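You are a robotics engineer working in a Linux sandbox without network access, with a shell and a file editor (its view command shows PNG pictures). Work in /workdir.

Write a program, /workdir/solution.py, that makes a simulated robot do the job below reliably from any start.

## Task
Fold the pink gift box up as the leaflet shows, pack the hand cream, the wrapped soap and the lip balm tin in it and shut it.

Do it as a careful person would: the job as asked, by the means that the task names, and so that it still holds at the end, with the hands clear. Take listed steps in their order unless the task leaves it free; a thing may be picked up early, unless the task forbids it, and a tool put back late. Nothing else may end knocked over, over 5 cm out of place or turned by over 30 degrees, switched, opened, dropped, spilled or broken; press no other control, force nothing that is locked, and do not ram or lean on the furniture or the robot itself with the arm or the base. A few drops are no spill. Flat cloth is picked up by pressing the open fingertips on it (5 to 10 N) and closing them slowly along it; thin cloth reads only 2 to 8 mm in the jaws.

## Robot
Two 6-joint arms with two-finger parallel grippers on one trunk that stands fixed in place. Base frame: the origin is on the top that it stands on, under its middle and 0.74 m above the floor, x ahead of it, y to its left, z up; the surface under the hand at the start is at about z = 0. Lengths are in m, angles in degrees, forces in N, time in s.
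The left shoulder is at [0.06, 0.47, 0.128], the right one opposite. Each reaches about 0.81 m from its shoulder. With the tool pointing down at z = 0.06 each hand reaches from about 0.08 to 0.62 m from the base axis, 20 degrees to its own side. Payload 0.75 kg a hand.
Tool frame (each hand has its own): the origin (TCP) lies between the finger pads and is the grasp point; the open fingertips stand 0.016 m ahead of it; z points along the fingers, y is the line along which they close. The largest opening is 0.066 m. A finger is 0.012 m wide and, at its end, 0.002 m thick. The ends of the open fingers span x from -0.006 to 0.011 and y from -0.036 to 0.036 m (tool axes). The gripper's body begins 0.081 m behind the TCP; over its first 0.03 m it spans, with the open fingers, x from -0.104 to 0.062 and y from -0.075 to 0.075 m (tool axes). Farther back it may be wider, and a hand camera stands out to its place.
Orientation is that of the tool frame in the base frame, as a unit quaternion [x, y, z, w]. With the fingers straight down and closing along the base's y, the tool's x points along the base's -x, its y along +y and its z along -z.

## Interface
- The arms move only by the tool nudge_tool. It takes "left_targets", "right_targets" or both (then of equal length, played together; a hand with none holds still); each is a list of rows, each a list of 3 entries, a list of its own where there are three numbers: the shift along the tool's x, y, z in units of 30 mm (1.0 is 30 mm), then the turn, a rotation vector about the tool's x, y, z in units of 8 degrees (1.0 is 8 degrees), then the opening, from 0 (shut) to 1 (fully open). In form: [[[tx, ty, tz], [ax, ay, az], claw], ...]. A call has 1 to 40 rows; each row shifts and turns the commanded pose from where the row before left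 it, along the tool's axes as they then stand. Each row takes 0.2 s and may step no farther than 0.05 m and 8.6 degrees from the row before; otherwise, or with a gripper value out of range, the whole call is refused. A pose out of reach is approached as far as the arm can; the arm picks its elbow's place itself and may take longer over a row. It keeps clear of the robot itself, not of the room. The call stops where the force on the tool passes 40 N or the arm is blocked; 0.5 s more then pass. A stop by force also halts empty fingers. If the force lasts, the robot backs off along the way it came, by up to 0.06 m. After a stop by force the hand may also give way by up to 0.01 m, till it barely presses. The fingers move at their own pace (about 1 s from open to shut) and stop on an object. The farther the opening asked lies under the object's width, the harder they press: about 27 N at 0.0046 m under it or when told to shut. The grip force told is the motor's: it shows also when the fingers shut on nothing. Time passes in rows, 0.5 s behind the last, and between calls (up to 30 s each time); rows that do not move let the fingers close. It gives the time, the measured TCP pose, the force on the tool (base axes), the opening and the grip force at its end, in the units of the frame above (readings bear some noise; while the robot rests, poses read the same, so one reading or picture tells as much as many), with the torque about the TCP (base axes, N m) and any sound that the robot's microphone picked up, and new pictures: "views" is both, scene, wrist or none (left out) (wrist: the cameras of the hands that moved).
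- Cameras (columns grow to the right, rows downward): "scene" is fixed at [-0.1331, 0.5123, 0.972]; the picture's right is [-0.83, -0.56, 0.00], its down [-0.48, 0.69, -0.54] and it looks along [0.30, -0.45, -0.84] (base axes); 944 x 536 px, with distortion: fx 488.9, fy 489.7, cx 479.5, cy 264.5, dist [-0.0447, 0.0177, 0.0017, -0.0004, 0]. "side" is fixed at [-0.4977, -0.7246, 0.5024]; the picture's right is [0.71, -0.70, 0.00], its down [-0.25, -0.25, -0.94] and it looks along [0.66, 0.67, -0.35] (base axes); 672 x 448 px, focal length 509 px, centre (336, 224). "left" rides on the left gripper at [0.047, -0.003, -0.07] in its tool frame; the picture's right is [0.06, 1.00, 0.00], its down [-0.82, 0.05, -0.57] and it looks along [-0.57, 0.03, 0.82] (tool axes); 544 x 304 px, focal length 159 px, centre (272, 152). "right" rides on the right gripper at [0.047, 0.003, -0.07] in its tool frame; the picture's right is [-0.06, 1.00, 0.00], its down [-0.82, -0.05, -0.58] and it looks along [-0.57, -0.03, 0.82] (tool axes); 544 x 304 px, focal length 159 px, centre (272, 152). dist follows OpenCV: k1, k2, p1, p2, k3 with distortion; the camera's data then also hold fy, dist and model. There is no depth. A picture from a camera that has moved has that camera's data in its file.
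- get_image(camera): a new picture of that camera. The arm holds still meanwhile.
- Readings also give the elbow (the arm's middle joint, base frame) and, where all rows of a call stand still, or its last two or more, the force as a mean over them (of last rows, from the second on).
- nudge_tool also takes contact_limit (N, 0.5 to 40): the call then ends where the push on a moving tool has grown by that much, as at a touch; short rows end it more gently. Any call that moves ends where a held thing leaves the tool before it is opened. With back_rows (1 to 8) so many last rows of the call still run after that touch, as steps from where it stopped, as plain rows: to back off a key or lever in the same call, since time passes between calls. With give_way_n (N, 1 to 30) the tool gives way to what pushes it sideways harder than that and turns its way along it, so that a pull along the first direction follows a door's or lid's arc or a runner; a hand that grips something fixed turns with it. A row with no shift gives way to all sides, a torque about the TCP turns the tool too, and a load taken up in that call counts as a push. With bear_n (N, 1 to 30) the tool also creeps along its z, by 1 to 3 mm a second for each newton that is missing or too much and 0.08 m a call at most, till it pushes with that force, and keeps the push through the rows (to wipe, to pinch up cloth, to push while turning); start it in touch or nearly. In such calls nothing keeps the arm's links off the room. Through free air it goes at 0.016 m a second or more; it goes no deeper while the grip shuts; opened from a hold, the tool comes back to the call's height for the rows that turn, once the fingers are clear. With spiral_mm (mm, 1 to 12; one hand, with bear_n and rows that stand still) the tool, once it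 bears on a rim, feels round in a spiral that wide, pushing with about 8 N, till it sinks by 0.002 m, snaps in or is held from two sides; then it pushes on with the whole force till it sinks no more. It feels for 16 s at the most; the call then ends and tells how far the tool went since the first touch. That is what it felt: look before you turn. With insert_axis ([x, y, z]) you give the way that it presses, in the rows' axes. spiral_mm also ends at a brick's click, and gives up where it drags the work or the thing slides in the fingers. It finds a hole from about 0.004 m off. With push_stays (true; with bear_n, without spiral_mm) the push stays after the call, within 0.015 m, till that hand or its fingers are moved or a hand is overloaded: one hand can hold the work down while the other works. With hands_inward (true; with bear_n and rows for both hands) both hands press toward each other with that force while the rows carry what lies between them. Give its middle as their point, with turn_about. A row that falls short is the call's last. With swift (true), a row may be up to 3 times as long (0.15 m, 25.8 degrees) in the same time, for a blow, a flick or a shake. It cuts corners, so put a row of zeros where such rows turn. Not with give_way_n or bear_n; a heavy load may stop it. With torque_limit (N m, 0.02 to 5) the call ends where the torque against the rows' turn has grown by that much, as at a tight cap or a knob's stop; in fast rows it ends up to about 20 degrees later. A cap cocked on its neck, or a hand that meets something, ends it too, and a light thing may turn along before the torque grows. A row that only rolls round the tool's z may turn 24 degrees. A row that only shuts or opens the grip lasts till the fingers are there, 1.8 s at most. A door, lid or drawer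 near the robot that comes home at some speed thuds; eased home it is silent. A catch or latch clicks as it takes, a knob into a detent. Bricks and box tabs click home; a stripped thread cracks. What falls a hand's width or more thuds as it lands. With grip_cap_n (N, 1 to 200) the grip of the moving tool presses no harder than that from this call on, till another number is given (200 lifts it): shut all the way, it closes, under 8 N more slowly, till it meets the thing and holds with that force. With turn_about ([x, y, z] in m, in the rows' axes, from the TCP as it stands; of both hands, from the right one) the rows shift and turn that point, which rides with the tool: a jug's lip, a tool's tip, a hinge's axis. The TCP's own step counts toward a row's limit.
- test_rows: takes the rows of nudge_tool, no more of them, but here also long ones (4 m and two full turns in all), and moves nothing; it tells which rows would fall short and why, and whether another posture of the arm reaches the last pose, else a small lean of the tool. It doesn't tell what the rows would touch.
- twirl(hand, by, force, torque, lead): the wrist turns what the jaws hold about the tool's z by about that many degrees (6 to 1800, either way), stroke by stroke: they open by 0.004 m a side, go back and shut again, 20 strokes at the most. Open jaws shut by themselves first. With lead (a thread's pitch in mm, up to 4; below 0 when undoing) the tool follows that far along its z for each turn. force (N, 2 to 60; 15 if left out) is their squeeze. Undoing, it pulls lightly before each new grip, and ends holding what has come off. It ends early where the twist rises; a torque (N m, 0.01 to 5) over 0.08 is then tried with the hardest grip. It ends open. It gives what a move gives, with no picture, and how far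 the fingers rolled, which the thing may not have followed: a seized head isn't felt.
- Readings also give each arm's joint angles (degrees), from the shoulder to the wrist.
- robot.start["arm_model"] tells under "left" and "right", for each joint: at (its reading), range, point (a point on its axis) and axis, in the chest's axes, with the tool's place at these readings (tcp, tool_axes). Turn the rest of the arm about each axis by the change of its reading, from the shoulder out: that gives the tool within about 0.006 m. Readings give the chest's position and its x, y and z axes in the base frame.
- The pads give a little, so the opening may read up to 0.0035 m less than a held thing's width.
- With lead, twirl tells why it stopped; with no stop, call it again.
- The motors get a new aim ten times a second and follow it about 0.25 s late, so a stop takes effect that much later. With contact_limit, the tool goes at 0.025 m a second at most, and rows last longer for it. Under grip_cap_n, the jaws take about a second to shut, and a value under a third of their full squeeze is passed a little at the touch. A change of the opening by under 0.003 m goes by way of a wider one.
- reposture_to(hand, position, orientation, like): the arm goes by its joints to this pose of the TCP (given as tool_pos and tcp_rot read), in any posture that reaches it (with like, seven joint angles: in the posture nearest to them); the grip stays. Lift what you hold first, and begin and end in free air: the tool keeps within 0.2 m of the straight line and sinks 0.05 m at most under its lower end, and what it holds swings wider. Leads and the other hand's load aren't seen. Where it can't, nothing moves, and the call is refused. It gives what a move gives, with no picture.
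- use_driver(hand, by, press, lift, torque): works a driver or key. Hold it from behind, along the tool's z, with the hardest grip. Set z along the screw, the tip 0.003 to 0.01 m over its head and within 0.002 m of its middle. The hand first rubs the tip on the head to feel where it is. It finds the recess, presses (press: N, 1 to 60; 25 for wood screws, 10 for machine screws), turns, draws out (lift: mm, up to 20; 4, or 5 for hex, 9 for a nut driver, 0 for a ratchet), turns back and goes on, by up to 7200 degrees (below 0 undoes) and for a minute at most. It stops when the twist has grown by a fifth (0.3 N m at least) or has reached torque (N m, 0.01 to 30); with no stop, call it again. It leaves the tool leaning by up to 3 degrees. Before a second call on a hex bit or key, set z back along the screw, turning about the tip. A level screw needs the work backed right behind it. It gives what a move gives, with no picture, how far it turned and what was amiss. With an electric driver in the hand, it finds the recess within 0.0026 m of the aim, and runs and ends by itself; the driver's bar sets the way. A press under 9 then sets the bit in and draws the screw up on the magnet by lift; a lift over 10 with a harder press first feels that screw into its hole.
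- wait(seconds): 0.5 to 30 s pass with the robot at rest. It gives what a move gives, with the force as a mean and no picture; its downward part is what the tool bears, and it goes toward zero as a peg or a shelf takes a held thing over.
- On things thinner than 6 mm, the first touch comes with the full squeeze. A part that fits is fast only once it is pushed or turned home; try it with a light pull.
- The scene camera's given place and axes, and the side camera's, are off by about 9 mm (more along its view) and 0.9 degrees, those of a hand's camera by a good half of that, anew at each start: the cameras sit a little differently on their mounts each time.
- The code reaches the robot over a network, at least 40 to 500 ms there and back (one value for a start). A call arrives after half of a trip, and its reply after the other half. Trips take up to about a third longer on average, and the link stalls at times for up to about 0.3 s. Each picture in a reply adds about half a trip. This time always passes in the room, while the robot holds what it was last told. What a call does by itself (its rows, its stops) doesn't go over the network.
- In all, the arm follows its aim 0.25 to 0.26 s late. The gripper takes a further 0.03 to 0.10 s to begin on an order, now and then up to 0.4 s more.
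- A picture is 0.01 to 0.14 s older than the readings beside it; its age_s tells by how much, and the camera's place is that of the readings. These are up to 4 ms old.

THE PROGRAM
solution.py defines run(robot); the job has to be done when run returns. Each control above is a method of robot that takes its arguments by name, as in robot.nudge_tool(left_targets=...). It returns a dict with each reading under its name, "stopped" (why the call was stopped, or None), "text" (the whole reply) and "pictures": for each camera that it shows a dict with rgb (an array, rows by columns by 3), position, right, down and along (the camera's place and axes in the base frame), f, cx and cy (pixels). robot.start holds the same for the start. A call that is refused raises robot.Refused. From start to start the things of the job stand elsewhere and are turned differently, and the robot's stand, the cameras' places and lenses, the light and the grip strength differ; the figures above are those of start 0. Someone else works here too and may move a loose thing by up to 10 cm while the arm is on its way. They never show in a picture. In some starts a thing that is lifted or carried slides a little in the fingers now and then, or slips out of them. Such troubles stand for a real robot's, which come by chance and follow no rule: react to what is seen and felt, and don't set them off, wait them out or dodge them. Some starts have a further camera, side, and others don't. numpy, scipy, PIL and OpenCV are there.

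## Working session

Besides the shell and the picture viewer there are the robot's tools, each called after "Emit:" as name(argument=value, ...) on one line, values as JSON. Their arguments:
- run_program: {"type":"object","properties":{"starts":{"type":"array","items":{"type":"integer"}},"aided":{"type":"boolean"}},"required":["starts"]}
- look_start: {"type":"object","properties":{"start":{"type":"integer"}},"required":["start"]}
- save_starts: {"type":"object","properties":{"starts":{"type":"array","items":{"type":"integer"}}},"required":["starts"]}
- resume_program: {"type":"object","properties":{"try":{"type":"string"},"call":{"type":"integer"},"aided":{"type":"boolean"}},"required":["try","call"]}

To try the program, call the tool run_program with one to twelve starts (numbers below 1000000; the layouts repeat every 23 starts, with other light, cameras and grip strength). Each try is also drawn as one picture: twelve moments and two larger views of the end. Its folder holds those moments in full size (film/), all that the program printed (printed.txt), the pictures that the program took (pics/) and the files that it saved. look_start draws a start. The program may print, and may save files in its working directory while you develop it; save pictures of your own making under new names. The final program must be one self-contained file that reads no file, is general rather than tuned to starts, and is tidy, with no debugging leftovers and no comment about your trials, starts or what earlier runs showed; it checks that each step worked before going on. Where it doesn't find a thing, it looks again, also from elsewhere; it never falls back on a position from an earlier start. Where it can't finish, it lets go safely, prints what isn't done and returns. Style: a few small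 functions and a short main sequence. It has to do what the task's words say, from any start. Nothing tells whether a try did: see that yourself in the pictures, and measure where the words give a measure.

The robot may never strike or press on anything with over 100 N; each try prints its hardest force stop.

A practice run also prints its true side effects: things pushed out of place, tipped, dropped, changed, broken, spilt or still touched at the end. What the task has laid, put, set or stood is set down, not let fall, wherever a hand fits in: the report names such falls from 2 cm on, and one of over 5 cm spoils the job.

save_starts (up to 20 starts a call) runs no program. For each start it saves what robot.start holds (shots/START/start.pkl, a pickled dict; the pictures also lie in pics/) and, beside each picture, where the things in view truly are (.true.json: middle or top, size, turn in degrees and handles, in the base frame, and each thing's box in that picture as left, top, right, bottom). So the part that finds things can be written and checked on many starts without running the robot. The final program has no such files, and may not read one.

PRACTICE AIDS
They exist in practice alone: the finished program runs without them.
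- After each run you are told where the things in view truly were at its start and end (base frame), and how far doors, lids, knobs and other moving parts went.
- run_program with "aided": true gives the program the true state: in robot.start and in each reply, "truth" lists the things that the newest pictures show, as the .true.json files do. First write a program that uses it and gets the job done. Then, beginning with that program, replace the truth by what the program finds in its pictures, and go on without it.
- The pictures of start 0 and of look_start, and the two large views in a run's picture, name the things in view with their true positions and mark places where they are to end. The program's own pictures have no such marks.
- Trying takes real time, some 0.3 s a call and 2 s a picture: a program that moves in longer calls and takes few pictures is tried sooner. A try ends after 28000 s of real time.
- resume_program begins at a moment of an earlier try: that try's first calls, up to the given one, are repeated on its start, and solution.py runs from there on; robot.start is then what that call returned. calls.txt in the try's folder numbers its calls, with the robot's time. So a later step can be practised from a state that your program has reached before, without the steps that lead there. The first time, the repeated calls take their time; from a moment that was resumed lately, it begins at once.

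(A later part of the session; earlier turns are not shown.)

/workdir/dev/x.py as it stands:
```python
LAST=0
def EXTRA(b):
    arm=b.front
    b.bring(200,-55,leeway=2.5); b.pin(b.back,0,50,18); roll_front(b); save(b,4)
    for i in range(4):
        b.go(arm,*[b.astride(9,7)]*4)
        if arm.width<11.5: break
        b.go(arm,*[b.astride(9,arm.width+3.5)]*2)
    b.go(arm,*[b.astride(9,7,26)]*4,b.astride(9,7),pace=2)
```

```bash
cd /workdir && : > dev/x.py && cat src/c_job.py
```

```text
# ---------------------------------------------------------------- working at the box

def chained(start, way):
    """The way with each pose in whichever of its two half turns follows on from the pose before."""
    poses = [start]
    for pose in way:
        poses.append(pose if np.sum(pose.axes[:, :2] * poses[-1].axes[:, :2]) > 0 else pose.half_turned())
    return poses[1:]


def drawn_back(arm, height):
    """The hand's aim drawn back along the fingers to this height, and set more upright if the arm needs that."""
    pose = arm.aim.shifted(arm.aim.axes[:, 2] / arm.aim.axes[2, 2] * max(0, height - arm.aim.tips[2]))
    for _ in range(4):
        if not arm.reaches(pose):
            pose.axes = Rotation.from_rotvec(np.cross(Z, pose.axes[:, 2]) / 4).as_matrix() @ pose.axes
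    return pose


def route(arm, goal, height, eye=None):
    """A way up, across and down to the goal, which ends with the camera toward eye or the arm's own end."""
    if goal.axes[:, 0] @ (vec(-0.3, np.sign(SHOULDER[arm.side][1]), 0) if eye is None else eye) < 0:
        goal = goal.half_turned()
    first, last = drawn_back(arm, height), goal.shifted(Z * max(0, height - goal.tips[2]))
    way = [arm.aim.shifted(0 * Z), first]
    for part in (1 / 3, 2 / 3):
        way.append(first.toward(last, part))
        way[-1].axes = arm.tool((1 - part) * arm.joints(first) + part * arm.joints(last))[:3, :3]
    return way + [last, goal]


class Bench:
    """The arms, the cameras and the box. The front arm faces the front wall, the back arm the lid."""

    def __init__(self, robot):
        self.robot, self.arms, self.box = robot, Arms(robot), Box(200, 0)
        self.front, self.back, self.inward = self.arms.left, self.arms.right, 1
        self.cameras = {arm: HandCamera(arm, robot.start["pictures"][arm.side]) for arm in (self.front, self.back)}
        self.scene_pose = self.surveyed = None
        self.locked = False

    def orient(self):
        """Deal out the arms' roles. Inward is the sign of the box's x on the side of the trunk."""
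        self.inward = 1 if cos(self.box.state[2]) < 0 else -1
        self.front, self.back = (self.arms.left, self.arms.right)[::self.inward]
        self.front.room_behind = 65

    def end(self, arm):
        """The sign of the box's y at this arm's end."""
        return 1 if arm is self.back else -1

    def pose(self, at, down, across, gap=0, force=0 * X, finger=0):
        """A pose given in the box's axes, with the jaws' middle or one finger (1 or -1) at that point."""
        z, axes = unit(down), self.box.pose[:3, :3]
        y = unit(across - z * (z @ across))
        return Pose(moved(self.box.pose, vec(*at) + finger * y * gap / 2),
                    axes @ np.column_stack([np.cross(y, z), y, z]), gap, axes @ force)

    def go(self, arm, *way, pace=10):
        self.arms.move({arm: chained(arm.aim, way)}, pace)

    def together(self, *pairs, pace=10):
        """Move both hands through pairs of poses, the front hand's first."""
        self.arms.move({arm: chained(arm.aim, way) for arm, way in zip((self.front, self.back), zip(*pairs))}, pace)

    def braced(self, arm, *way, pace=10):
        """Move one hand while the other, which holds the box down, leans against its push."""
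        held = (self.front if arm is self.back else self.back).aim
        self.together(*[(Pose(held.tips, held.axes, held.gap, held.force * Z - pose.force * vec(0.5, 0.5, 0)),
                         pose)[::self.end(arm)] for pose in way], pace=pace)

    def travel(self, arm, goal, height=90, eye=None):
        self.arms.move({arm: route(arm, goal, height, eye)}, 30)

    def hover(self, places, lean=0, tilt=0, turn=0):
        """Hold each hand of places open at its point, whose y is counted toward the front arm."""
        ways = {}
        for arm, (x, y, z) in places.items():
            own = np.sign(SHOULDER[arm.side][1])
            axes = rot(X, -own * lean) @ rot(Y, tilt) @ rot(Z, own * turn) @ np.column_stack([own * Y, own * X, -Z])
            ways[arm] = route(arm, Pose((x, y * self.inward, z), axes, WIDEST), min(z, 100), axes[:, 0])
        self.arms.move(ways, 30)

    def hold(self, arm, x, y, force, lean=35):
        """Pin the card to the table at this point."""
        down, z = (0, -self.end(arm) * sin(lean), -cos(lean)), 3 + 5 * sin(lean)
        self.travel(arm, self.pose((x, y, z + 20), down, X), 110)
        self.go(arm, self.pose((x, y, z + 1), down, X), self.pose((x, y, z), down, X, 0, -force * Z), pace=6)

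    def park(self):
        self.hover({self.front: (320, 330, 200), self.back: (320, -330, 200)})

    def wait(self, seconds):
        self.arms.call("wait", seconds=seconds)

    def picture(self, camera):
        return View(self.robot.get_image(camera=camera)["pictures"][camera])

    def view(self, arm=None):
        """A new, calibrated view from this arm's camera or, with none, from the scene camera."""
        if arm:
            return self.cameras[arm].place(self.picture(arm.side))
        view = self.picture("scene")
        view.place(self.scene_pose, self.box.pose[:3, 3], 2.5, 0.3)
        return view

    def look(self, *arms):
        """Find the box anew, and tell how far it has moved."""
        before = self.box.state[:3].copy()
        if not self.box.track([self.view(arm) for arm in (None, *arms)]):
            raise Failed("the box can't be made out")
        return np.linalg.norm((self.box.state[:3] - before) * vec(1, 1, 2))

    def survey(self):
        """Look at the box with both hands above it, unless that has just been done."""
        if self.surveyed == (self.front.aim, self.back.aim):
            return
        if self.box["back wall"] < 25:
            self.hover({self.front: (180, 85, 170), self.back: (180, -295, 170)})
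        else:
            self.hover({self.back: (180, -305, 110)}, 11)
            self.hover({self.front: (180, 85, 170)})
        self.look(self.front, self.back)
        self.surveyed = self.front.aim, self.back.aim

    def pin(self, arm, *where):
        """Hold the box down, and make sure with the other hand's camera that it lies where it lay."""
        self.hold(arm, *where)
        if self.look(self.front if arm is self.back else self.back) > 15:
            raise Failed("the box has moved")

    def slide(self, way):
        """Shift and turn the box with both hands pressed on it."""
        def presses(z, force=0):
            return [self.pose((0, spot, z), (0, -0.25 * np.sign(spot), -1), X, 0, -force * Z)
                    for spot in (-110 if self.box["front wall"] < 5 else -50, 170)]

        for arm, pose in zip((self.front, self.back), presses(25)):
            self.travel(arm, pose, 110)
        pairs = [presses(5), presses(4, 8), presses(4, 8)]
        for _ in range(4):
            self.box.state[:3] += way / 4
            pairs.append(presses(4, 8))
            for last, new in zip(*pairs[-2:]):
                last.force = new.force = 4.5 * unit(new.tips - last.tips) - 8 * Z
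        self.together(*pairs, presses(5), presses(30), pace=6)

    def astride(self, z, gap=0, force=0):
        """The pose that has the upright front wall between the jaws."""
        return self.pose((0, -84.8, z), -Z, Y, gap, -force * Z)

    def tow(self, way):
        """Shift and turn the box by its front wall."""
        self.travel(self.front, self.astride(70, 36), 110, -X)
        poses = [self.astride(30, 36), *[self.astride(30)] * 4]
        for _ in range(4):
            self.box.state[:3] += way / 4
            poses.append(self.astride(30, 0, 2))
        self.go(self.front, *poses, *[self.astride(30, 30)] * 3, self.astride(80, 30), pace=7)

    def bring(self, x, y, leeway=1.0):
        """Put the box in this place, square between the arms."""
        for tries in range(5):
            self.survey()
            way = vec(x, y * self.inward, 90 + 90 * self.inward) - self.box.state[:3]
            way[2] = (way[2] + 180) % 360 - 180
            if np.all(abs(way) < vec(6, 9, 3) * (leeway + tries / 4)):
                return
            (self.tow if self.locked else self.slide)(way)
        raise Failed("the box doesn't slide into place")

    def back_off(self):
        """Let go of whatever the hands are on and draw them back."""
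        for arm in (self.front, self.back):
            loose = Pose(arm.aim.tips, arm.aim.axes, min(arm.width + 10, WIDEST))
            try:
                self.go(arm, arm.aim.shifted(0 * Z), loose, loose)
                self.go(arm, drawn_back(arm, min(arm.aim.tips[2] + 60, 150)))
                self.arms.anchor(arm)
            except (Failed, self.robot.Refused) as trouble:
                print(f"The {arm.side} hand is not free: {trouble}")


# ---------------------------------------------------------------- the steps

def find_blank(bench):
    """Find the flat box in a picture of the scene camera, and give that view."""
    box, view, fits = bench.box, bench.picture("scene"), []
    rough = box.search(view, range(0, 360, 10), 300)
    for box.state in (rough[0], next(state for state in rough if cos(state[2] - rough[0][2]) < 0)):
        box.state, tried = box.search(view, range(-9, 10, 3), 40)[0], copy.copy(view)
        fits.append((box.fit([tried], np.r_[30, 30, 10, np.zeros(len(PANELS))]), box.state, tried))
    agree, box.state, view = max(fits, key=lambda fit: fit[0])
    if agree < 150:
        bench.park()
        raise Failed("the flat box is not in view")
    return view


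def take_bearings(bench):
    """Find the flat box, and calibrate the arms and the cameras on it."""
    box, scene = bench.box, find_blank(bench)
    scene_from_box = np.linalg.inv(box.pose) @ scene.pose
    bench.orient()
    shots = {bench.back: [], bench.front: []}
    for arm in shots:
        arm.recalibrate(np.zeros(6))
    for x, y, z, *stance in ((180, -90, 180, 0, 0, 0), (250, -130, 130, 20, 0, 25), (240, -10, 150, 0, 10, -20),
                             (130, 0, 130, -5, -10, 60), (130, -70, 110, 10, 0, -10), (200, -130, 140, 5, -15, 80)):
        bench.hover({bench.front: (x, y + 160, z), bench.back: (x, y - 160, z)}, *stance)
        for arm in shots:
            shots[arm].append(bench.picture(arm.side))
    scene = find_blank(bench)
    if np.linalg.norm((np.linalg.inv(box.pose) @ scene.pose @ np.linalg.inv(scene_from_box))[:2, 3]) > 6:
        raise Failed("the box has moved")
    scene_from_box = np.linalg.inv(box.pose) @ scene.pose
    shots = {bench.cameras[arm]: views for arm, views in shots.items()}
    for camera, views in shots.items():
        camera.find_mount(views)
    calibrate(box, shots, (55, 40, 30, 20, 14, 9, 6, 4, 3))
    calibrate(box, shots, (12, 8, 5, 4, 3, 3))
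    bench.scene_pose = box.pose @ scene_from_box


class Edge:
    """The free edge of a panel that lies on the table, which a hand swings up about its crease."""

    def __init__(self, bench, arm, panel, y, width):
        _, crease, self.out, _ = PANELS[panel]
        self.bench, self.arm, self.pivot, self.width = bench, arm, crease + vec(0, y, 1.5), width

    def at(self, angle):
        """The edge's lower corner, and the directions outward along the panel and across it."""
        along, across = self.out * cos(angle) + Z * sin(angle), Z * cos(angle) - self.out * sin(angle)
        return self.pivot + self.width * along - 1.5 * across, along, across

    def pry(self, push):
        """Press the shut fingers against the cut edge and lift it, so that it stays clear of the table."""
        bench, arm, out, sideways, z = self.bench, self.arm, self.out, abs(self.out[0]) * Y, 1

        def pose(angle, lift=0, push=0, off=1, above=0):
            corner, along, across = self.at(angle)
            return bench.pose(corner + off * out + (z + above) * Z, 0.07 * out - Z - 0.21 * sideways,
                              out + 0.09 * sideways, 0, lift * across - push * along)

        bench.travel(arm, pose(0, off=10, above=20), 80)
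        bench.go(arm, pose(0, off=9, above=6), pose(0, -5, off=9), pace=5)
        z += arm.settle()
        bench.braced(arm, pose(0, -9, 4, 9), pose(0, -9, 4), pose(0, -9, push), pace=3)
        bench.braced(arm, *[pose(angle, 200 / self.width * min(1, angle / 15), push) for angle in np.linspace(0, 45, 5)], pace=4)
        bench.braced(arm, pose(45), pose(35, off=17))

    def hooked(self, angle, lift=0, off=0, above=0):
        """The pose that has the inside of one open finger behind the edge."""
        lean, gap = np.interp(angle, (60, 120), (20, 48)), np.interp(angle, (45, 110), (WIDEST, 30))
        corner, along, across = self.at(angle)
        down = -self.out * sin(lean) - Z * cos(lean)
        point = corner + 11 * (down if angle + lean < 90 else -along) + off * self.out + above * Z
        return self.bench.pose(point, down, Z * sin(lean) - self.out * cos(lean), gap, lift * across, 1)

    def reach_behind(self, angle):
        self.bench.travel(self.arm, self.hooked(angle, off=14, above=25), self.arm.aim.tips[2])
        self.bench.go(self.arm, self.hooked(angle, off=12), pace=6)

    def overfold(self, start, to):
        """Card springs back, so fold it far beyond square and keep it there for a while."""
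        angles = [start, *(angle for angle in (30, 45, 65, 80, 90, 110, 130) if start < angle < to), to]
        self.bench.go(self.arm, *[self.hooked(angle, 160 / self.width) for angle in angles],
                      self.hooked(to, 320 / self.width), pace=6)
        self.bench.wait(12)
        self.bench.go(self.arm, *map(self.hooked, (120, 90, 65)), self.hooked(65, above=50))


def stand_up(bench, panel, y, width, push, to, least):
    """Crease a panel with the back hand so that it stands upright."""
    edge, angle = Edge(bench, bench.back, panel, y, width), bench.box[panel]
    bench.box.expect({panel: 90})
    if angle < 10:
        edge.pry(push)
    edge.reach_behind(max(17, angle - 15))
    edge.overfold(max(17, angle - 15), to + 6 * (angle > 65))
    bench.survey()
    if bench.box[panel] < least:
        raise Failed(f"the {panel} doesn't stand up")


def named(sign, panel):
    return ("left " if sign < 0 else "right ") + panel


def raise_side(bench, near):
    """Fold up the side near the trunk (1) or far from it (-1)."""
    sign = near * bench.inward
    bench.bring(*((200, -55) if near > 0 else (165, -75)))
    bench.pin(bench.front, -sign * (25 + 20 * near), 32 + 10 * near, 24)
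    for ear in ("front ear", "back ear"):
        bench.box[named(sign, ear)] = -15
    stand_up(bench, named(sign, "side"), 64, 51, 12, 155 + 3 * near, 83)


def turn_ear(bench, arm, sign):
    """Pinch an ear from above, twist it far inward and bring it back to square."""
    end = bench.end(arm)

    def pose(angle, gap=0, above=0, off=0):
        along = rot(Z, end * sign * angle) @ (end * Y)
        across = np.cross(Z, along)
        return bench.pose(vec(87 * sign, 83.2 * end - 1.6, 38 + above) + 32 * along - off * end * sign * across, -Z, across, gap)

    way = [pose(0, 56, 30, 8), pose(0, 56, 0, 8), pose(0), pose(0), pose(0), *map(pose, np.linspace(19, 153, 8))]
    way = min((chained(first, way) for first in (way[0], way[0].half_turned())),
              key=lambda way: abs(np.unwrap([arm.joints(pose)[5] for pose in way], period=360)).max())
    bench.travel(arm, way[0], 90, way[0].axes[:, 0])
    bench.go(arm, *way[1:])
    bench.wait(8)
    bench.go(arm, *map(pose, (132, 111, 90)), pose(90, 24), pose(90, 24), pose(90, 24, 30))


def turn_ears(bench, which):
    arm, holder, y = (bench.back, bench.front, -110) if which == "back" else (bench.front, bench.back, 115)
    ears = {sign: named(sign, which + " ear") for sign in (bench.inward, -bench.inward)}
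    bench.bring(200, -55, leeway=2.5)
    bench.pin(holder, 0, y, 12)
    for sign, ear in ears.items():
        if bench.box[ear] < 60:
            bench.box.expect({ear: 90})
            turn_ear(bench, arm, sign)
    bench.survey()
    if min(bench.box[ear] for ear in ears.values()) < 60:
        raise Failed("an ear sticks out")


def raise_front(bench):
    """Swing the front wall up against the ears."""
    arm, start = bench.front, max(11, bench.box["front wall"] - 10)
    edge = Edge(bench, arm, "front wall", 0, 108)

    def behind(angle, off=2):
        lean, (corner, along, across) = np.interp(angle, (45, 90), (0, 18)), edge.at(angle)
        depth = 18 * (vec(0, sin(24), -cos(24)) if angle < 50 else -along)
        return bench.pose(corner + depth - off * Y, (0, sin(lean), -cos(lean)), Y, 0, 1.5 * across)

    if bench.box["front wall"] < 9:
        edge.pry(9)
        bench.go(arm, behind(30, 24), behind(start, 22))
    else:
        bench.travel(arm, behind(start, 30), 120)
    bench.go(arm, *[behind(angle) for angle in (start, 25, 45, 65, 80, 90) if angle >= start], pace=8)


def roll_front(bench):
    """Roll the inner wall over the ears till both walls lie between the jaws."""
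    def pose(angle):
        lean = np.interp(angle, (90, 160), (30, 0))
        along, across = vec(0, sin(angle), cos(angle)), vec(0, cos(angle), -sin(angle))
        return bench.pose(vec(0, -83, 52) + 40 * along, (0, sin(lean), -cos(lean)), vec(0, cos(lean), sin(lean)),
                          min(WIDEST, (40 * sin(angle) + 10) / cos(lean)), 3 * across, -1)

    if bench.box["front wall"] > 25 and bench.box["wall top"] + bench.box["inner wall"] > 60:
        bench.travel(bench.front, pose(80).shifted(-58 * bench.box.pose[:3, 1]), 120, -X)
    else:
        raise_front(bench)
        bench.go(bench.front, *map(pose, (20, 45, 70)), pace=5)
    bench.go(bench.front, *map(pose, (80, 90, 110, 130, 150, 165)), pace=5)


def press_tabs_home(bench):
    """Pinch the doubled wall, with a new grip whenever it sticks, and stroke it down till both tabs click."""
    arm = bench.front
    for _ in range(8):
        bench.go(arm, *[bench.astride(20, 7)] * 4)
        if arm.width < 12:
            bench.go(arm, *[bench.astride(19, 7, 26)] * 4, bench.astride(20, 7), pace=2)
        if bench.arms.clicks >= 2:
            break
        bench.go(arm, *[bench.astride(20, arm.width + 3.5)] * 2)
    bench.go(arm, *[bench.astride(20, 30)] * 3, bench.astride(80, 30))


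def lock_front(bench):
    """Double the front wall over the ears and press its tabs home."""
    box = bench.box
    bench.bring(200, -55, leeway=2.5)
    bench.pin(bench.back, 0, 50, 18)
    box.expect({panel: box[panel] for panel in ("front wall", "wall top", "inner wall")})
    if box["front wall"] < 72:
        bench.arms.clicks = 0
        roll_front(bench)
    else:
        bench.travel(bench.front, bench.astride(25, 50), 110, -X)
    box["front wall"], box["wall top"], box["inner wall"] = 90, 82, 98
    press_tabs_home(bench)
    if bench.arms.clicks < 2:
        raise Failed("the tabs don't click home")
    bench.locked, box.unsure = True, []


def raise_wing(bench, near):
    sign = near * bench.inward
    bench.bring(176, 66)
    bench.pin(bench.front, -sign * (26 + 12 * near), 188, 24, 28)
    stand_up(bench, named(sign, "wing"), 240, 43, 14, 153, 85)


def set_lid_ajar(bench):
    """Lift the lid by a wing, so that it stays clear of the table."""
    arm, sign = bench.back, -bench.inward

    def pose(angle, gap=0, above=0):
        return bench.pose(vec(71 * sign, 85, above) + rot(X, angle) @ vec(0, 160, 29), (0.2 * sign, 0, -1), X, gap)

    bench.pin(bench.front, 0, 10, 14, 25)
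    bench.box.expect({"back wall": 13})
    bench.travel(arm, pose(0, 40, 40))
    bench.go(arm, pose(0, 40), *map(pose, (0, 0, 0, 15, 30, 42)))
    bench.wait(6)
    bench.go(arm, pose(15), pose(15, 30), pose(15, 30), pose(15, 30, 50))
    bench.survey()
    if bench.box["back wall"] < 7:
        raise Failed("the lid still lies on the table")


def raise_flap(bench):
    """Put a finger under the flap's edge, press the lid down in front of it and crease the flap."""
    arm = bench.back

    def under(y, z):
        return bench.pose((0, y, z), (0, -sin(38), -cos(38)), Y, WIDEST, finger=-1)

    bench.bring(200, 74, leeway=1.2)
    if bench.box["back wall"] < 7:
        set_lid_ajar(bench)
    bench.box.expect({"back wall": 8, "flap": 85})
    bench.travel(arm, under(375, 50), 130, -X)
    bench.go(arm, under(352, 18), under(324, 11))
    bench.hold(bench.front, 0, 168, 24, 28)
    Edge(bench, arm, "flap", 0, 43).overfold(30, 142)
    bench.survey()
    if bench.box["flap"] < 70:
        raise Failed("the flap doesn't stand up")


def on_lid(bench, angle, reach, lean, force=1, off=0):
    """The pose that has the shut fingers on the lid's outside, this far from its hinge, at this angle to the table."""
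    along, across = vec(0, cos(angle), sin(angle)), vec(0, -sin(angle), cos(angle))
    hinge = vec(0, 85, 1.5) + rot(X, min(angle, 90)) @ (50.9 * Y)
    return bench.pose(hinge + reach * along - (3 + off) * across, (0, -sin(lean), -cos(lean)), X, 0, force * across)


def raise_lid(bench):
    """Fold the back wall up with the lid."""
    def pose(angle):
        return on_lid(bench, angle, 140, 45, off=np.interp(angle, (8, 40), (13, 0)))

    bench.bring(200, 74, leeway=2)
    if bench.box["back wall"] < 5:
        set_lid_ajar(bench)
    bench.pin(bench.front, 0, -35, 16, 23)
    bench.box.expect({"back wall": 48})
    bench.travel(bench.back, on_lid(bench, 8, 180, 45, 0, 18))
    bench.go(bench.back, *map(pose, (8, 25, 40, 55, 70, 80, 90, 103)))
    bench.wait(15)
    bench.go(bench.back, *map(pose, (90, 75, 60, 45, 35)))
    bench.survey()
    if bench.box["back wall"] < 30:
        raise Failed("the lid doesn't stay up")


def over(arm, gift):
    """The pose of the open hand over a gift, leaning along it and away from the shoulder as far as the arm needs."""
    outward = np.degrees(np.arctan2(*(gift.state[:2] - SHOULDER[arm.side][:2])[::-1]))
    heading = gift.state[2] + 180 * (cos(gift.state[2] - outward) < 0)
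    poses = [Pose((*gift.state[:2], 70), rot(Z, heading) @ rot(Y, 180 + lean), WIDEST) for lean in (18, 22, 26, 30, 35)]
    return next((pose for pose in poses if arm.reaches(pose.shifted(5 * Z))), poses[-1])


def approach(bench, gift):
    """Find a gift, from several places if need be, and go on till the hand's camera shows it under the hand."""
    arm = bench.front
    for x, y in ((160, 240), (180, 60), (260, 260), (90, 200), (250, 150)):
        bench.hover({arm: (x, y, 120)}, -24)
        for _ in range(4):
            if not gift.find(bench.view(arm)):
                break
            goal, last = over(arm, gift), arm.aim
            bench.arms.move({arm: [goal]}, 20)
            if last.steps_to(goal, 10) == 1:
                return
    raise Failed("it is not in view")


def pack(bench, gift, across, along, turn):
    """Set a gift down in the box, this far from the middle toward the far side and the lid, turned from crosswise."""
    arm = bench.front

    def held(z, along=along, turn=turn):
        heading = bench.box.state[2] + (turn - 90) * bench.inward
        return Pose(moved(bench.box.pose, vec(-bench.inward * across, along, z)),
                    rot(Z, heading - np.degrees(np.arctan2(axes[1, 1], axes[0, 1]))) @ axes, 0)

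    bench.bring(180, -15, leeway=2)
    if gift.is_in(bench.box, bench.view(arm)):
        return
    approach(bench, gift)
    middle, axes = gift.state[[0, 1, 3]] + 6.5 * Z, arm.aim.axes
    bench.go(arm, *[Pose(middle, axes, gap) for gap in (WIDEST, WIDEST, 0, 0, 0)], pace=7)
    for way in ([Pose(middle + 26 * Z, axes, 0)], [held(72, -135, 0)], [held(72), held(28)]):
        if arm.width < 12:
            raise Failed("it is not in the hand")
        bench.arms.move({arm: way})
    for z in (21, 15, 11, 8):
        if arm.force[2] < 7:
            bench.go(arm, held(z))
    loose = Pose(arm.aim.tips, arm.aim.axes, min(arm.width + 11, WIDEST))
    bench.go(arm, *[loose] * 4, loose.shifted(Z * (78 - loose.tips[2])))
    bench.survey()
    if not gift.is_in(bench.box, bench.view(arm)):
        raise Failed("it is not in the box")


def shut(bench):
    """Lower the lid, tuck its flap in behind the front wall and press it home."""
    front, back, box = bench.front, bench.back, bench.box

    def lid(angle, force=1):
        return on_lid(bench, angle, np.interp(angle, (115, 158), (135, 90)), np.interp(angle, (90, 170), (55, 20)), force)

    def finger(at, force=0 * X):
        return bench.pose(at, (0, sin(42), -cos(42)), Y, 0, force)

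    def flap(angle, fold, force=0, off=0):
        return finger(vec(0, 79 - off, 52.4) + rot(X, angle) @ (163 * Y + rot(X, fold) @ (24 * Y)), force * Y)

    bench.bring(180, -15, leeway=2)
    start = np.clip(box["back wall"] + box["lid"] - 13, 28, 145)
    box.expect({"lid": 92, "back wall": 88})
    bench.travel(front, finger((0, -84, 75)), 90, -X)
    bench.go(front, finger((0, -84, 56)), finger((0, -84, 55), -10 * Z), pace=6)
    bench.go(back, *[lid(angle) for angle in (start, 55, 70, 85, 100, 115, 130, 145, 158) if angle >= start], pace=7)
    bench.go(front, finger((0, -84, 58)), flap(158, 87, off=12), flap(158, 115, 3), pace=4)
    bench.together((flap(169, 112, 3), lid(169, 2)), pace=4)
    bench.go(front, flap(169, 90, off=20))
    bench.go(back, lid(180, 12), pace=4)
    bench.wait(25)
    bench.go(back, *[lid(angle, 0) for angle in (180, 170, 160, 140)])
    bench.wait(15)
    bench.survey()
    if box["back wall"] + box["lid"] < 177:
        raise Failed("the lid doesn't stay down")


STEPS = (("find the box", take_bearings),
         ("fold up the far side", raise_side, -1),
         ("fold up the near side", raise_side, 1),
         ("turn in the back ears", turn_ears, "back"),
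         ("turn in the front ears", turn_ears, "front"),
         ("lock the front wall", lock_front),
         ("fold the near wing", raise_wing, 1),
         ("fold the far wing", raise_wing, -1),
         ("fold the flap", raise_flap),
         ("fold up the back wall", raise_lid),
         ("pack the hand cream", pack, Gift("green", 90, 30), -3, 32, 0),
         ("pack the soap", pack, Gift("purple", 70, 44), 25, -29, 90),
         ("pack the lip balm", pack, Gift("gold", 53, 53), -31, -22, 0),
         ("shut the box", shut),
         ("take the hands away", Bench.park))


def attempt(bench, name, step, *arguments):
    for _ in range(6):
        try:
            step(bench, *arguments)
            return True
        except (Failed, bench.robot.Refused) as trouble:
            print(f"Trying to {name}: {trouble}")
            bench.back_off()
    return False


def run(robot):
    bench = Bench(robot)
    for arm in (bench.front, bench.back):
        bench.arms.anchor(arm)
    for i, step in enumerate(STEPS):
        if not attempt(bench, *step):
            print("Not done:", "; ".join(name for name, *_ in STEPS[i:]))
            return
    print("The box is folded, packed and shut.")
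```

```bash
cd /workdir && cat src/a_arm.py && cat mk.sh su.sh ll.sh st.sh && cat dev/h2.py
```

```text
"""Folds the pink gift box as its leaflet shows, packs the three gifts and shuts it.

Lengths are in mm, angles in degrees and forces in N.
"""
import copy
import functools
import re

import cv2
import numpy as np
from scipy.ndimage import map_coordinates
from scipy.optimize import least_squares
from scipy.spatial.transform import Rotation

X, Y, Z = np.eye(3)


class Failed(Exception):
    """A step did not work."""


def vec(*values):
    return np.array(values, float)


def unit(v):
    return np.asarray(v, float) / np.linalg.norm(v)


def sin(angle):
    return np.sin(np.radians(angle))


def cos(angle):
    return np.cos(np.radians(angle))


def rot(axis, angle):
    """The matrix of a turn about a unit axis."""
    k = np.array([[0, -axis[2], axis[1]], [axis[2], 0, -axis[0]], [-axis[1], axis[0], 0]])
    return np.eye(3) + sin(angle) * k + (1 - cos(angle)) * k @ k


def frame(axes, origin):
    m = np.eye(4)
    m[:3, :3], m[:3, 3] = axes, origin
    return m


def small_move(six, pivot=0 * X):
    """The frame of a shift and a rotation vector."""
    turn = cv2.Rodrigues(np.radians(six[3:]))[0]
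    return frame(turn, six[:3] + pivot - turn @ pivot)


def moved(m, points):
    return points @ m[:3, :3].T + m[:3, 3]


# ---------------------------------------------------------------- the arms

SHOULDER = {"left": vec(60, 470, 128), "right": vec(60, -470, 128)}
JOINT_AXES = (Z, Y, Y, X, Y, X)
LINKS = (0 * X, vec(59.55, 0, 300), 200 * X, 100 * X, 104.7 * X, 95 * X)
FLANGE = np.column_stack([-Z, Y, X])
JOINT_RANGE = vec((-172, -60, -86, -172, 8, -172), (172, 68, 86, 172, 124, 172))
OFFSET_SPREAD = vec(1, 0.7, 0.7, 2, 2, 2)
STIFFNESS = vec(2400, 7400, 4400, 1900, 1900, 600)  # N mm a degree
FINGERTIPS = vec(3, 0, 16)  # midway between them, in the tool's axes
WIDEST = 66


def chain(side, q):
    """TCP, tool axes, and a point on each joint's axis with that axis."""
    p, axes, points, hinges = SHOULDER[side], np.eye(3), [], []
    for axis, link, angle in zip(JOINT_AXES, LINKS, q):
        points.append(p)
        hinges.append(axes @ axis)
        axes = axes @ rot(axis, angle)
        p = p + axes @ link
    return p, axes @ FLANGE, np.array(points), np.array(hinges)


def joints_for(side, p, axes):
    """The joint angles, elbow up, that give this TCP and these tool axes."""
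    w = p - 199.7 * axes[:, 2] - SHOULDER[side]
    out, span, upper = np.hypot(w[0], w[1]), np.linalg.norm(w), np.linalg.norm(LINKS[1])
    rise = np.arctan2(w[2], out) + np.arccos(min(1, (upper**2 + span**2 - 300**2) / (2 * upper * span)))
    fore = np.degrees(np.arctan2(w[2] - upper * np.sin(rise), out - upper * np.cos(rise)))
    waist = np.degrees(np.arctan2(w[1], w[0]))
    shoulder = np.degrees(np.arctan2(300, 59.55) - rise)
    m = (rot(Z, waist) @ rot(Y, -fore)).T @ axes @ FLANGE.T
    wrist = np.degrees([np.arctan2(m[1, 0], -m[2, 0]), np.arccos(m[0, 0]), np.arctan2(m[0, 1], m[0, 2])])
    return vec(waist, shoulder, -fore - shoulder, *wrist)


def friction_band(side, q):
    """By how much the command has to lead each joint to move it backward and forward."""
    p, _, points, hinges = chain(side, q)
    moment = 0.8 * points[2] + 1.5 * points[4] + 0.5 * p - 2.8 * points[0]
    load = abs(np.cross(hinges[1], moment)[2]) * 0.00981
    return (vec(-0.17, -0.5 - 0.198 * load, -0.73, -0.2, -0.22, -0.2),
            vec(0.15, 0.5 - 0.072 * load, 0.07, 0.15, 0.22, 0.2))


class Pose:
    """A hand's aim: the point between its fingertips, its axes, its opening and the force it exerts."""

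    def __init__(self, tips, axes, gap, force=(0, 0, 0)):
        self.tips, self.axes, self.gap, self.force = vec(*tips), axes, gap, vec(*force)

    def toward(self, other, part):
        turn = Rotation.from_matrix(self.axes.T @ other.axes).as_rotvec()
        return Pose(self.tips + part * (other.tips - self.tips),
                    self.axes @ Rotation.from_rotvec(part * turn).as_matrix(),
                    self.gap + part * (other.gap - self.gap),
                    self.force + part * (other.force - self.force))

    def steps_to(self, other, pace):
        turn = np.degrees(Rotation.from_matrix(self.axes.T @ other.axes).magnitude())
        return int(np.ceil(max(np.linalg.norm(other.tips - self.tips) / pace, turn / min(7, pace),
                               abs(other.gap - self.gap) / 12, np.linalg.norm(other.force - self.force) / 4, 1)))

    def shifted(self, by):
        return Pose(self.tips + by, self.axes, self.gap)

    def half_turned(self):
        return Pose(self.tips, self.axes * vec(-1, -1, 1), self.gap, self.force)


class Arm:
    """Turns aims into rows for nudge_tool, allowing for the joints' offsets, friction and softness."""

    def __init__(self, side, reply):
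        self.side, self.offsets, self.room_behind = side, np.zeros(6), 300
        self.read(reply)
        self.restart(min(self.width, WIDEST))

    def read(self, reply):
        self.tcp = 1000 * vec(*reply[self.side + "_tool_pos"])
        self.axes = Rotation.from_quat(reply[self.side + "_tcp_rot"]).as_matrix()
        self.q = joints_for(self.side, self.tcp, self.axes)
        self.width = 1000 * reply[self.side + "_grip_width"]
        self.force = vec(*reply[self.side + "_wrist_force"])

    def tool(self, q):
        """The tool's true frame at these readings of the joints."""
        return frame(*chain(self.side, q + self.offsets)[1::-1])

    def actual(self):
        return Pose(moved(self.tool(self.q), FINGERTIPS), self.tool(self.q)[:3, :3], self.width)

    def recalibrate(self, offsets):
        self.offsets = offsets
        self.aim = Pose(moved(self.tool(self.wanted), FINGERTIPS), self.tool(self.wanted)[:3, :3], self.aim.gap)

    def restart(self, gap):
        """Take the measured pose for the commanded one, as the robot does after a stop."""
        self.sent, self.wanted, self.lead = (self.tcp, self.axes), self.q, np.zeros(6)
        self.aim = self.actual()
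        self.aim.gap = gap

    def settle(self):
        """Take the height at which a pressing hand has come to rest for its aim, and tell the difference."""
        rise = self.actual().tips[2] - self.aim.tips[2]
        self.aim = Pose(self.aim.tips + rise * Z, self.aim.axes, self.aim.gap, self.aim.force)
        self.wanted = self.joints(self.aim)
        return rise

    def joints(self, pose):
        return joints_for(self.side, pose.tips - pose.axes @ FINGERTIPS, pose.axes) - self.offsets

    def reaches(self, pose):
        """Whether the joints allow the pose, with the elbow clear of what stands behind the arm."""
        q = self.joints(pose)
        elbow_back = 300 * sin(-q[1]) * abs(sin(q[0]))
        return bool(np.all(q > JOINT_RANGE[0]) and np.all(q < JOINT_RANGE[1]) and elbow_back < self.room_behind)

    def command(self, pose):
        """The TCP and axes to command next so that the hand comes to this pose."""
        q = self.joints(pose)
        back, forth = friction_band(self.side, q)
        _, _, points, hinges = chain(self.side, q)
        q += np.cross(hinges, pose.tips - points) @ pose.force / STIFFNESS
        self.lead = np.clip(self.lead + (q - self.wanted) * (forth - back) / 0.25, back, forth)
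        self.wanted, self.aim = q, pose
        return chain(self.side, q + self.lead)[:2]

    def rows_needed(self, command):
        turn = np.degrees(Rotation.from_matrix(self.sent[1].T @ command[1]).magnitude())
        return int(max(np.linalg.norm(command[0] - self.sent[0]) // 48, turn // 8.4)) + 1

    def rows(self, command, count):
        (p, axes), self.sent = self.sent, command
        turn = Rotation.from_matrix(axes.T @ command[1]).as_rotvec() / count
        claw = float(np.clip(self.aim.gap / WIDEST, 0, 1))
        return [[((axes @ Rotation.from_rotvec(i * turn).as_matrix()).T @ (command[0] - p) / count / 30).tolist(),
                 (np.degrees(turn) / 8).tolist(), claw] for i in range(count)]


class Arms:
    """Both arms, moved singly or together."""

    def __init__(self, robot):
        self.robot, self.clicks = robot, 0
        self.left, self.right = Arm("left", robot.start), Arm("right", robot.start)

    def call(self, control, **arguments):
        """Use a control that moves or waits, count the clicks heard, and tell what cut it short if anything did."""
        reply = getattr(self.robot, control)(**arguments)
        self.clicks += reply["text"].count("click")
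        cut = reply["stopped"] or ("out of reach" in reply["text"] and "a pose was out of reach")
        for arm in (self.left, self.right):
            arm.read(reply)
            if cut:
                arm.restart(arm.aim.gap)
        return cut

    def anchor(self, arm):
        """Give an arm in free air a commanded pose that is known, as rows only add to it."""
        self.call("reposture_to", hand=arm.side, position=(arm.sent[0] / 1000).tolist(),
                  orientation=Rotation.from_matrix(arm.sent[1]).as_quat().tolist())

    def move(self, ways, pace=10):
        """Lead each arm of ways through its list of poses, by at most pace mm a row."""
        for arm, way in ways.items():
            for pose in way:
                if not arm.reaches(pose):
                    raise Failed(f"the {arm.side} hand can't reach {pose.tips.round()} with joints {arm.joints(pose).round()}")
        steps, starts = [], [arm.aim for arm in ways]
        for goals in zip(*ways.values()):
            count = max(start.steps_to(goal, pace) for start, goal in zip(starts, goals))
            steps += [{arm: start.toward(goal, (i + 1) / count) for arm, start, goal in zip(ways, starts, goals)}
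                      for i in range(count)]
            starts = goals
        while steps:
            steps = steps[self.play(steps):]

    def play(self, steps):
        """Send as many of the steps as one call takes, and tell how many were done."""
        rows, step_of_row = {arm: [] for arm in steps[0]}, []
        for done, step in enumerate(steps, 1):
            commands = {arm: arm.command(pose) for arm, pose in step.items()}
            count = max(arm.rows_needed(command) for arm, command in commands.items())
            for arm, command in commands.items():
                rows[arm] += arm.rows(command, count)
            step_of_row += [done] * count
            if len(step_of_row) > 35:
                break
        cut = self.call("nudge_tool", **{arm.side + "_targets": some for arm, some in rows.items()})
        if cut and "left the tool" in cut:
            row = re.search(r"row (\d+)", cut)
            return step_of_row[int(row[1]) - 1] if row else done
        if cut:
            raise Failed(cut)
        return done
#!/bin/sh
cd /workdir; mkdir -p dev/state; cp -n runs/*/state/*.pk2 dev/state/ 2>/dev/null
if [ "$1" = final ]; then cat src/a_arm.py src/b_see.py src/c_job.py > solution.py; else cat src/a_arm.py src/b_see.py src/c_job.py dev/h2.py dev/x.py > solution.py; fi; python -m py_compile solution.py
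#!/bin/sh
# troubles in the last N runs
cd /workdir; for d in $(ls -d runs/* | tail -${1:-12}); do echo "== $d $(grep MARK $d/log.txt | tail -1 | cut -c6-50) |$(grep '^  look' $d/log.txt | tail -1 | sed 's/.*\]//')"; grep "!!\|GAVE\|   >" $d/log.txt | grep -v "click, click" | sed 's/(the readings.*//' | tr -s ' ' | cut -c1-150 | uniq; done
#!/bin/sh
# tail of the last run's log
cd /workdir; d=${3:-$(ls runs | tail -1)}; echo $d; grep -v "look:\|hover:\|${2:-zzzz}" runs/$d/log.txt | sed 's/[a-zA-Z_]*:[0-9]*>//;s/>braced[^ ]*//;s/(the readings.*//' | tr -s ' ' | cut -c1-170 | tail -${1:-22}
#!/bin/sh
# st.sh RUN "mark after which" N [filter]
awk -v m="$2" 'f{print} /^MARK/&&index($0,m){f=1;print}' /workdir/runs/$1/log.txt | grep -v "look:\|hover:\|joints allow" | grep -v "${4:-zzzz}" | sed 's/[a-z_]*:[0-9]*>//;s/>braced[^ ]*//;s/(the readings.*//' | tr -s ' ' | head -$3 | cut -c1-${W:-190}

# ---- dev harness
import pickle,os,time as _time,traceback
np.set_printoptions(precision=1,suppress=True,linewidth=200)
def log(*a):
    with open('log.txt','a') as f: _print(*a,file=f)
_print=print
def print(*a): log('!!',*a); _print(*a)
TRUTH={}
def things(r):
    T={t['name'].replace('pink gift box','').replace('lid wing','wing').replace('lid flap','flap').strip() or 'box':t for t in r.get('truth',[])}; TRUTH.update(T); return T
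ab=lambda k:''.join(w[0] for w in k.split()).upper()
def angles(r):
    T=things(r)
    o=' '.join(ab(k)+'=%.0f'%t['now'] for k,t in sorted(T.items()) if 'now' in t and abs(t['now']-SHOWN.get(k,0))>1.4)
    SHOWN.update({k:t['now'] for k,t in T.items() if 'now' in t and abs(t['now']-SHOWN.get(k,0))>1.4})
    for k in ('box','hand cream','wrapped soap','lip balm tin','gift goods board','gift box leaflet'):
        if k in T:
            v=np.array([round(v*1000) for v in T[k]['centre']]+[round(T[k]['yaw']),round(T[k]['tilt'])])
            if abs((v-SHOWN.get(k,v if k!='box' else 0)+180)%360-180).max()>1.5: o+=' %s%s'%(k.split()[-1],v.tolist()); SHOWN[k]=v
            SHOWN.setdefault(k,v)
    return o
SHOWN={}
class Spy:
    def __init__(s,robot): s.r=robot; s.start=robot.start; s.Refused=robot.Refused; s.n=0; s.last=robot.start; s.b=None; angles(s.last)
    def __reduce__(s): return (int,(s.n,))
    def __getattr__(s,k):
        def f(**kw):
            r=getattr(s.r,k)(**kw); s.n+=1; s.last={**s.last,**r}; o=''
            where='>'.join('%s:%d'%(f.name,f.lineno) for f in traceback.extract_stack()[:-1] if f.filename==__file__ and f.name not in ('run','attempt','play','move','go','together','view','picture','spy_look','call','wait'))
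            if k=='nudge_tool':
                for a in (s.b.front,s.b.back):
                    if a.side+'_targets' in kw:
                        a.read(r); I=np.linalg.inv(s.b.box.pose); w=moved(I,a.aim.tips)
                        o+=' %s%s e%s w%.1f f%s'%('FB'[a is s.b.back],w.round().astype(int),moved(I,a.actual().tips)-w,a.width,(I[:3,:3]@a.force).round().astype(int))
            log('  .',s.n,where,kw.get('camera',''),o,angles(r))
            if k=='get_image': os.makedirs('tr',exist_ok=True); pickle.dump({x:y for x,y in r.items() if x!='pictures'},open('tr/%d.pkl'%s.n,'wb'))
            for l in r['text'].split('\n'):
                if l and not l.startswith(('time','left_','right_','chest','stops so','hardest')) and k!='get_image' and 'picture' not in l and 'joints allow' not in l: log('   >',s.n,l[:200])
            return r
        return f
_look=Bench.look
def spy_look(s,*a,**k):
    U=list(s.box.unsure)
    try: return _look(s,*a,**k)
    finally:
        if 'box' in TRUTH:
            t=TRUTH['box']; e=s.box.state[:3]-[t['centre'][0]*1000,t['centre'][1]*1000,t['yaw']]; e[2]=(e[2]+180)%360-180
            log('  look',s.robot.n,len(a),'err',e,' '.join('%s %.0f/%.0f'%(ab(p),s.box[p],TRUTH[p]['now']) for p in PANELS if p in TRUTH and (p in U or abs(s.box[p]-TRUTH[p]['now'])>(12 if 'ear' in p or p in('wall top','inner wall') else 3))))
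Bench.look=spy_look
_find=Gift.find
def spy_find(s,v):
    ok=_find(s,v); t=TRUTH.get({'green':'hand cream','purple':'wrapped soap','gold':'lip balm tin'}[s.colour])
    log('  find',s.colour,ok,*([s.state.round(),'err',s.state[:2]-1000*vec(*t['centre'][:2])] if ok and t else [])); return ok
Gift.find=spy_find
def _flat(o):
    if isinstance(o,Pose): return ('Pose',o.tips,o.axes,o.gap,o.force)
    return o
def save(b,i):
    os.makedirs('state',exist_ok=True); t=b.robot.last['time']; log('MARK',STEPS[i][0],'call',b.robot.n,'t',t,'real %.0f'%(_time.time()-T0))
    pickle.dump(dict(i=i,n=b.robot.n,T=TRUTH,box=b.box.state,scene=b.scene_pose,arms=[{k:_flat(v) for k,v in vars(a).items()} for a in (b.front,b.back)],cams=[((b.cameras[a].given,b.cameras[a].mount),np.packbits(b.cameras[a].free>0,axis=1)) for a in (b.front,b.back)],
        locked=b.locked,reply={k:v for k,v in b.robot.last.items() if k!='pictures'}),open('state/%.1f_%.4f.pk2'%(t,b.robot.last['left_tool_pos'][0]),'wb'))
def load(b,r):
    d='/workdir/dev/state/'; f=min((f for f in os.listdir(d) if f.endswith('pk2')),key=lambda f:abs(float(f.split('_')[0])-r['time'])+1000*abs(float(f[:-4].split('_')[1])-r['left_tool_pos'][0]))
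    st=pickle.load(open(d+f,'rb')); b.box.state,b.scene_pose,b.robot.n=st['box'],st['scene'],st['n']; b.orient()
    for k,v in st['T'].items(): TRUTH.setdefault(k,v)
    b.locked=st.get('locked',False)
    for a,v,(m,fr) in zip((b.front,b.back),st['arms'],st['cams']):
        vars(a).update(v); a.aim=Pose(*v['aim'][1:]); c=b.cameras[a]; (c.given,c.mount),c.free=m,np.float32(np.unpackbits(fr,axis=1))
    return st['i']+1
def run(robot):
    global T0; T0=_time.time()
    spy=Spy(robot)
    if robot.start['time']: spy.start={**robot.start,'pictures':{k:dict(right=X,down=Y,along=Z,position=0*X) for k in ('left','right')}}
    b=spy.b=Bench(spy); first=0
    if robot.start['time']: first=load(b,robot.start)
    else:
        for a in (b.front,b.back): b.arms.anchor(a)
    for i in range(first,min(len(STEPS),LAST)):
        if not attempt(b,*STEPS[i]): log('GAVE UP',STEPS[i][0]); break
        if i==0: log('offsets',b.front.offsets,b.back.offsets,'box',b.box.state[:3])
        save(b,i)
    EXTRA(b)
LAST=99
def EXTRA(b): pass
```

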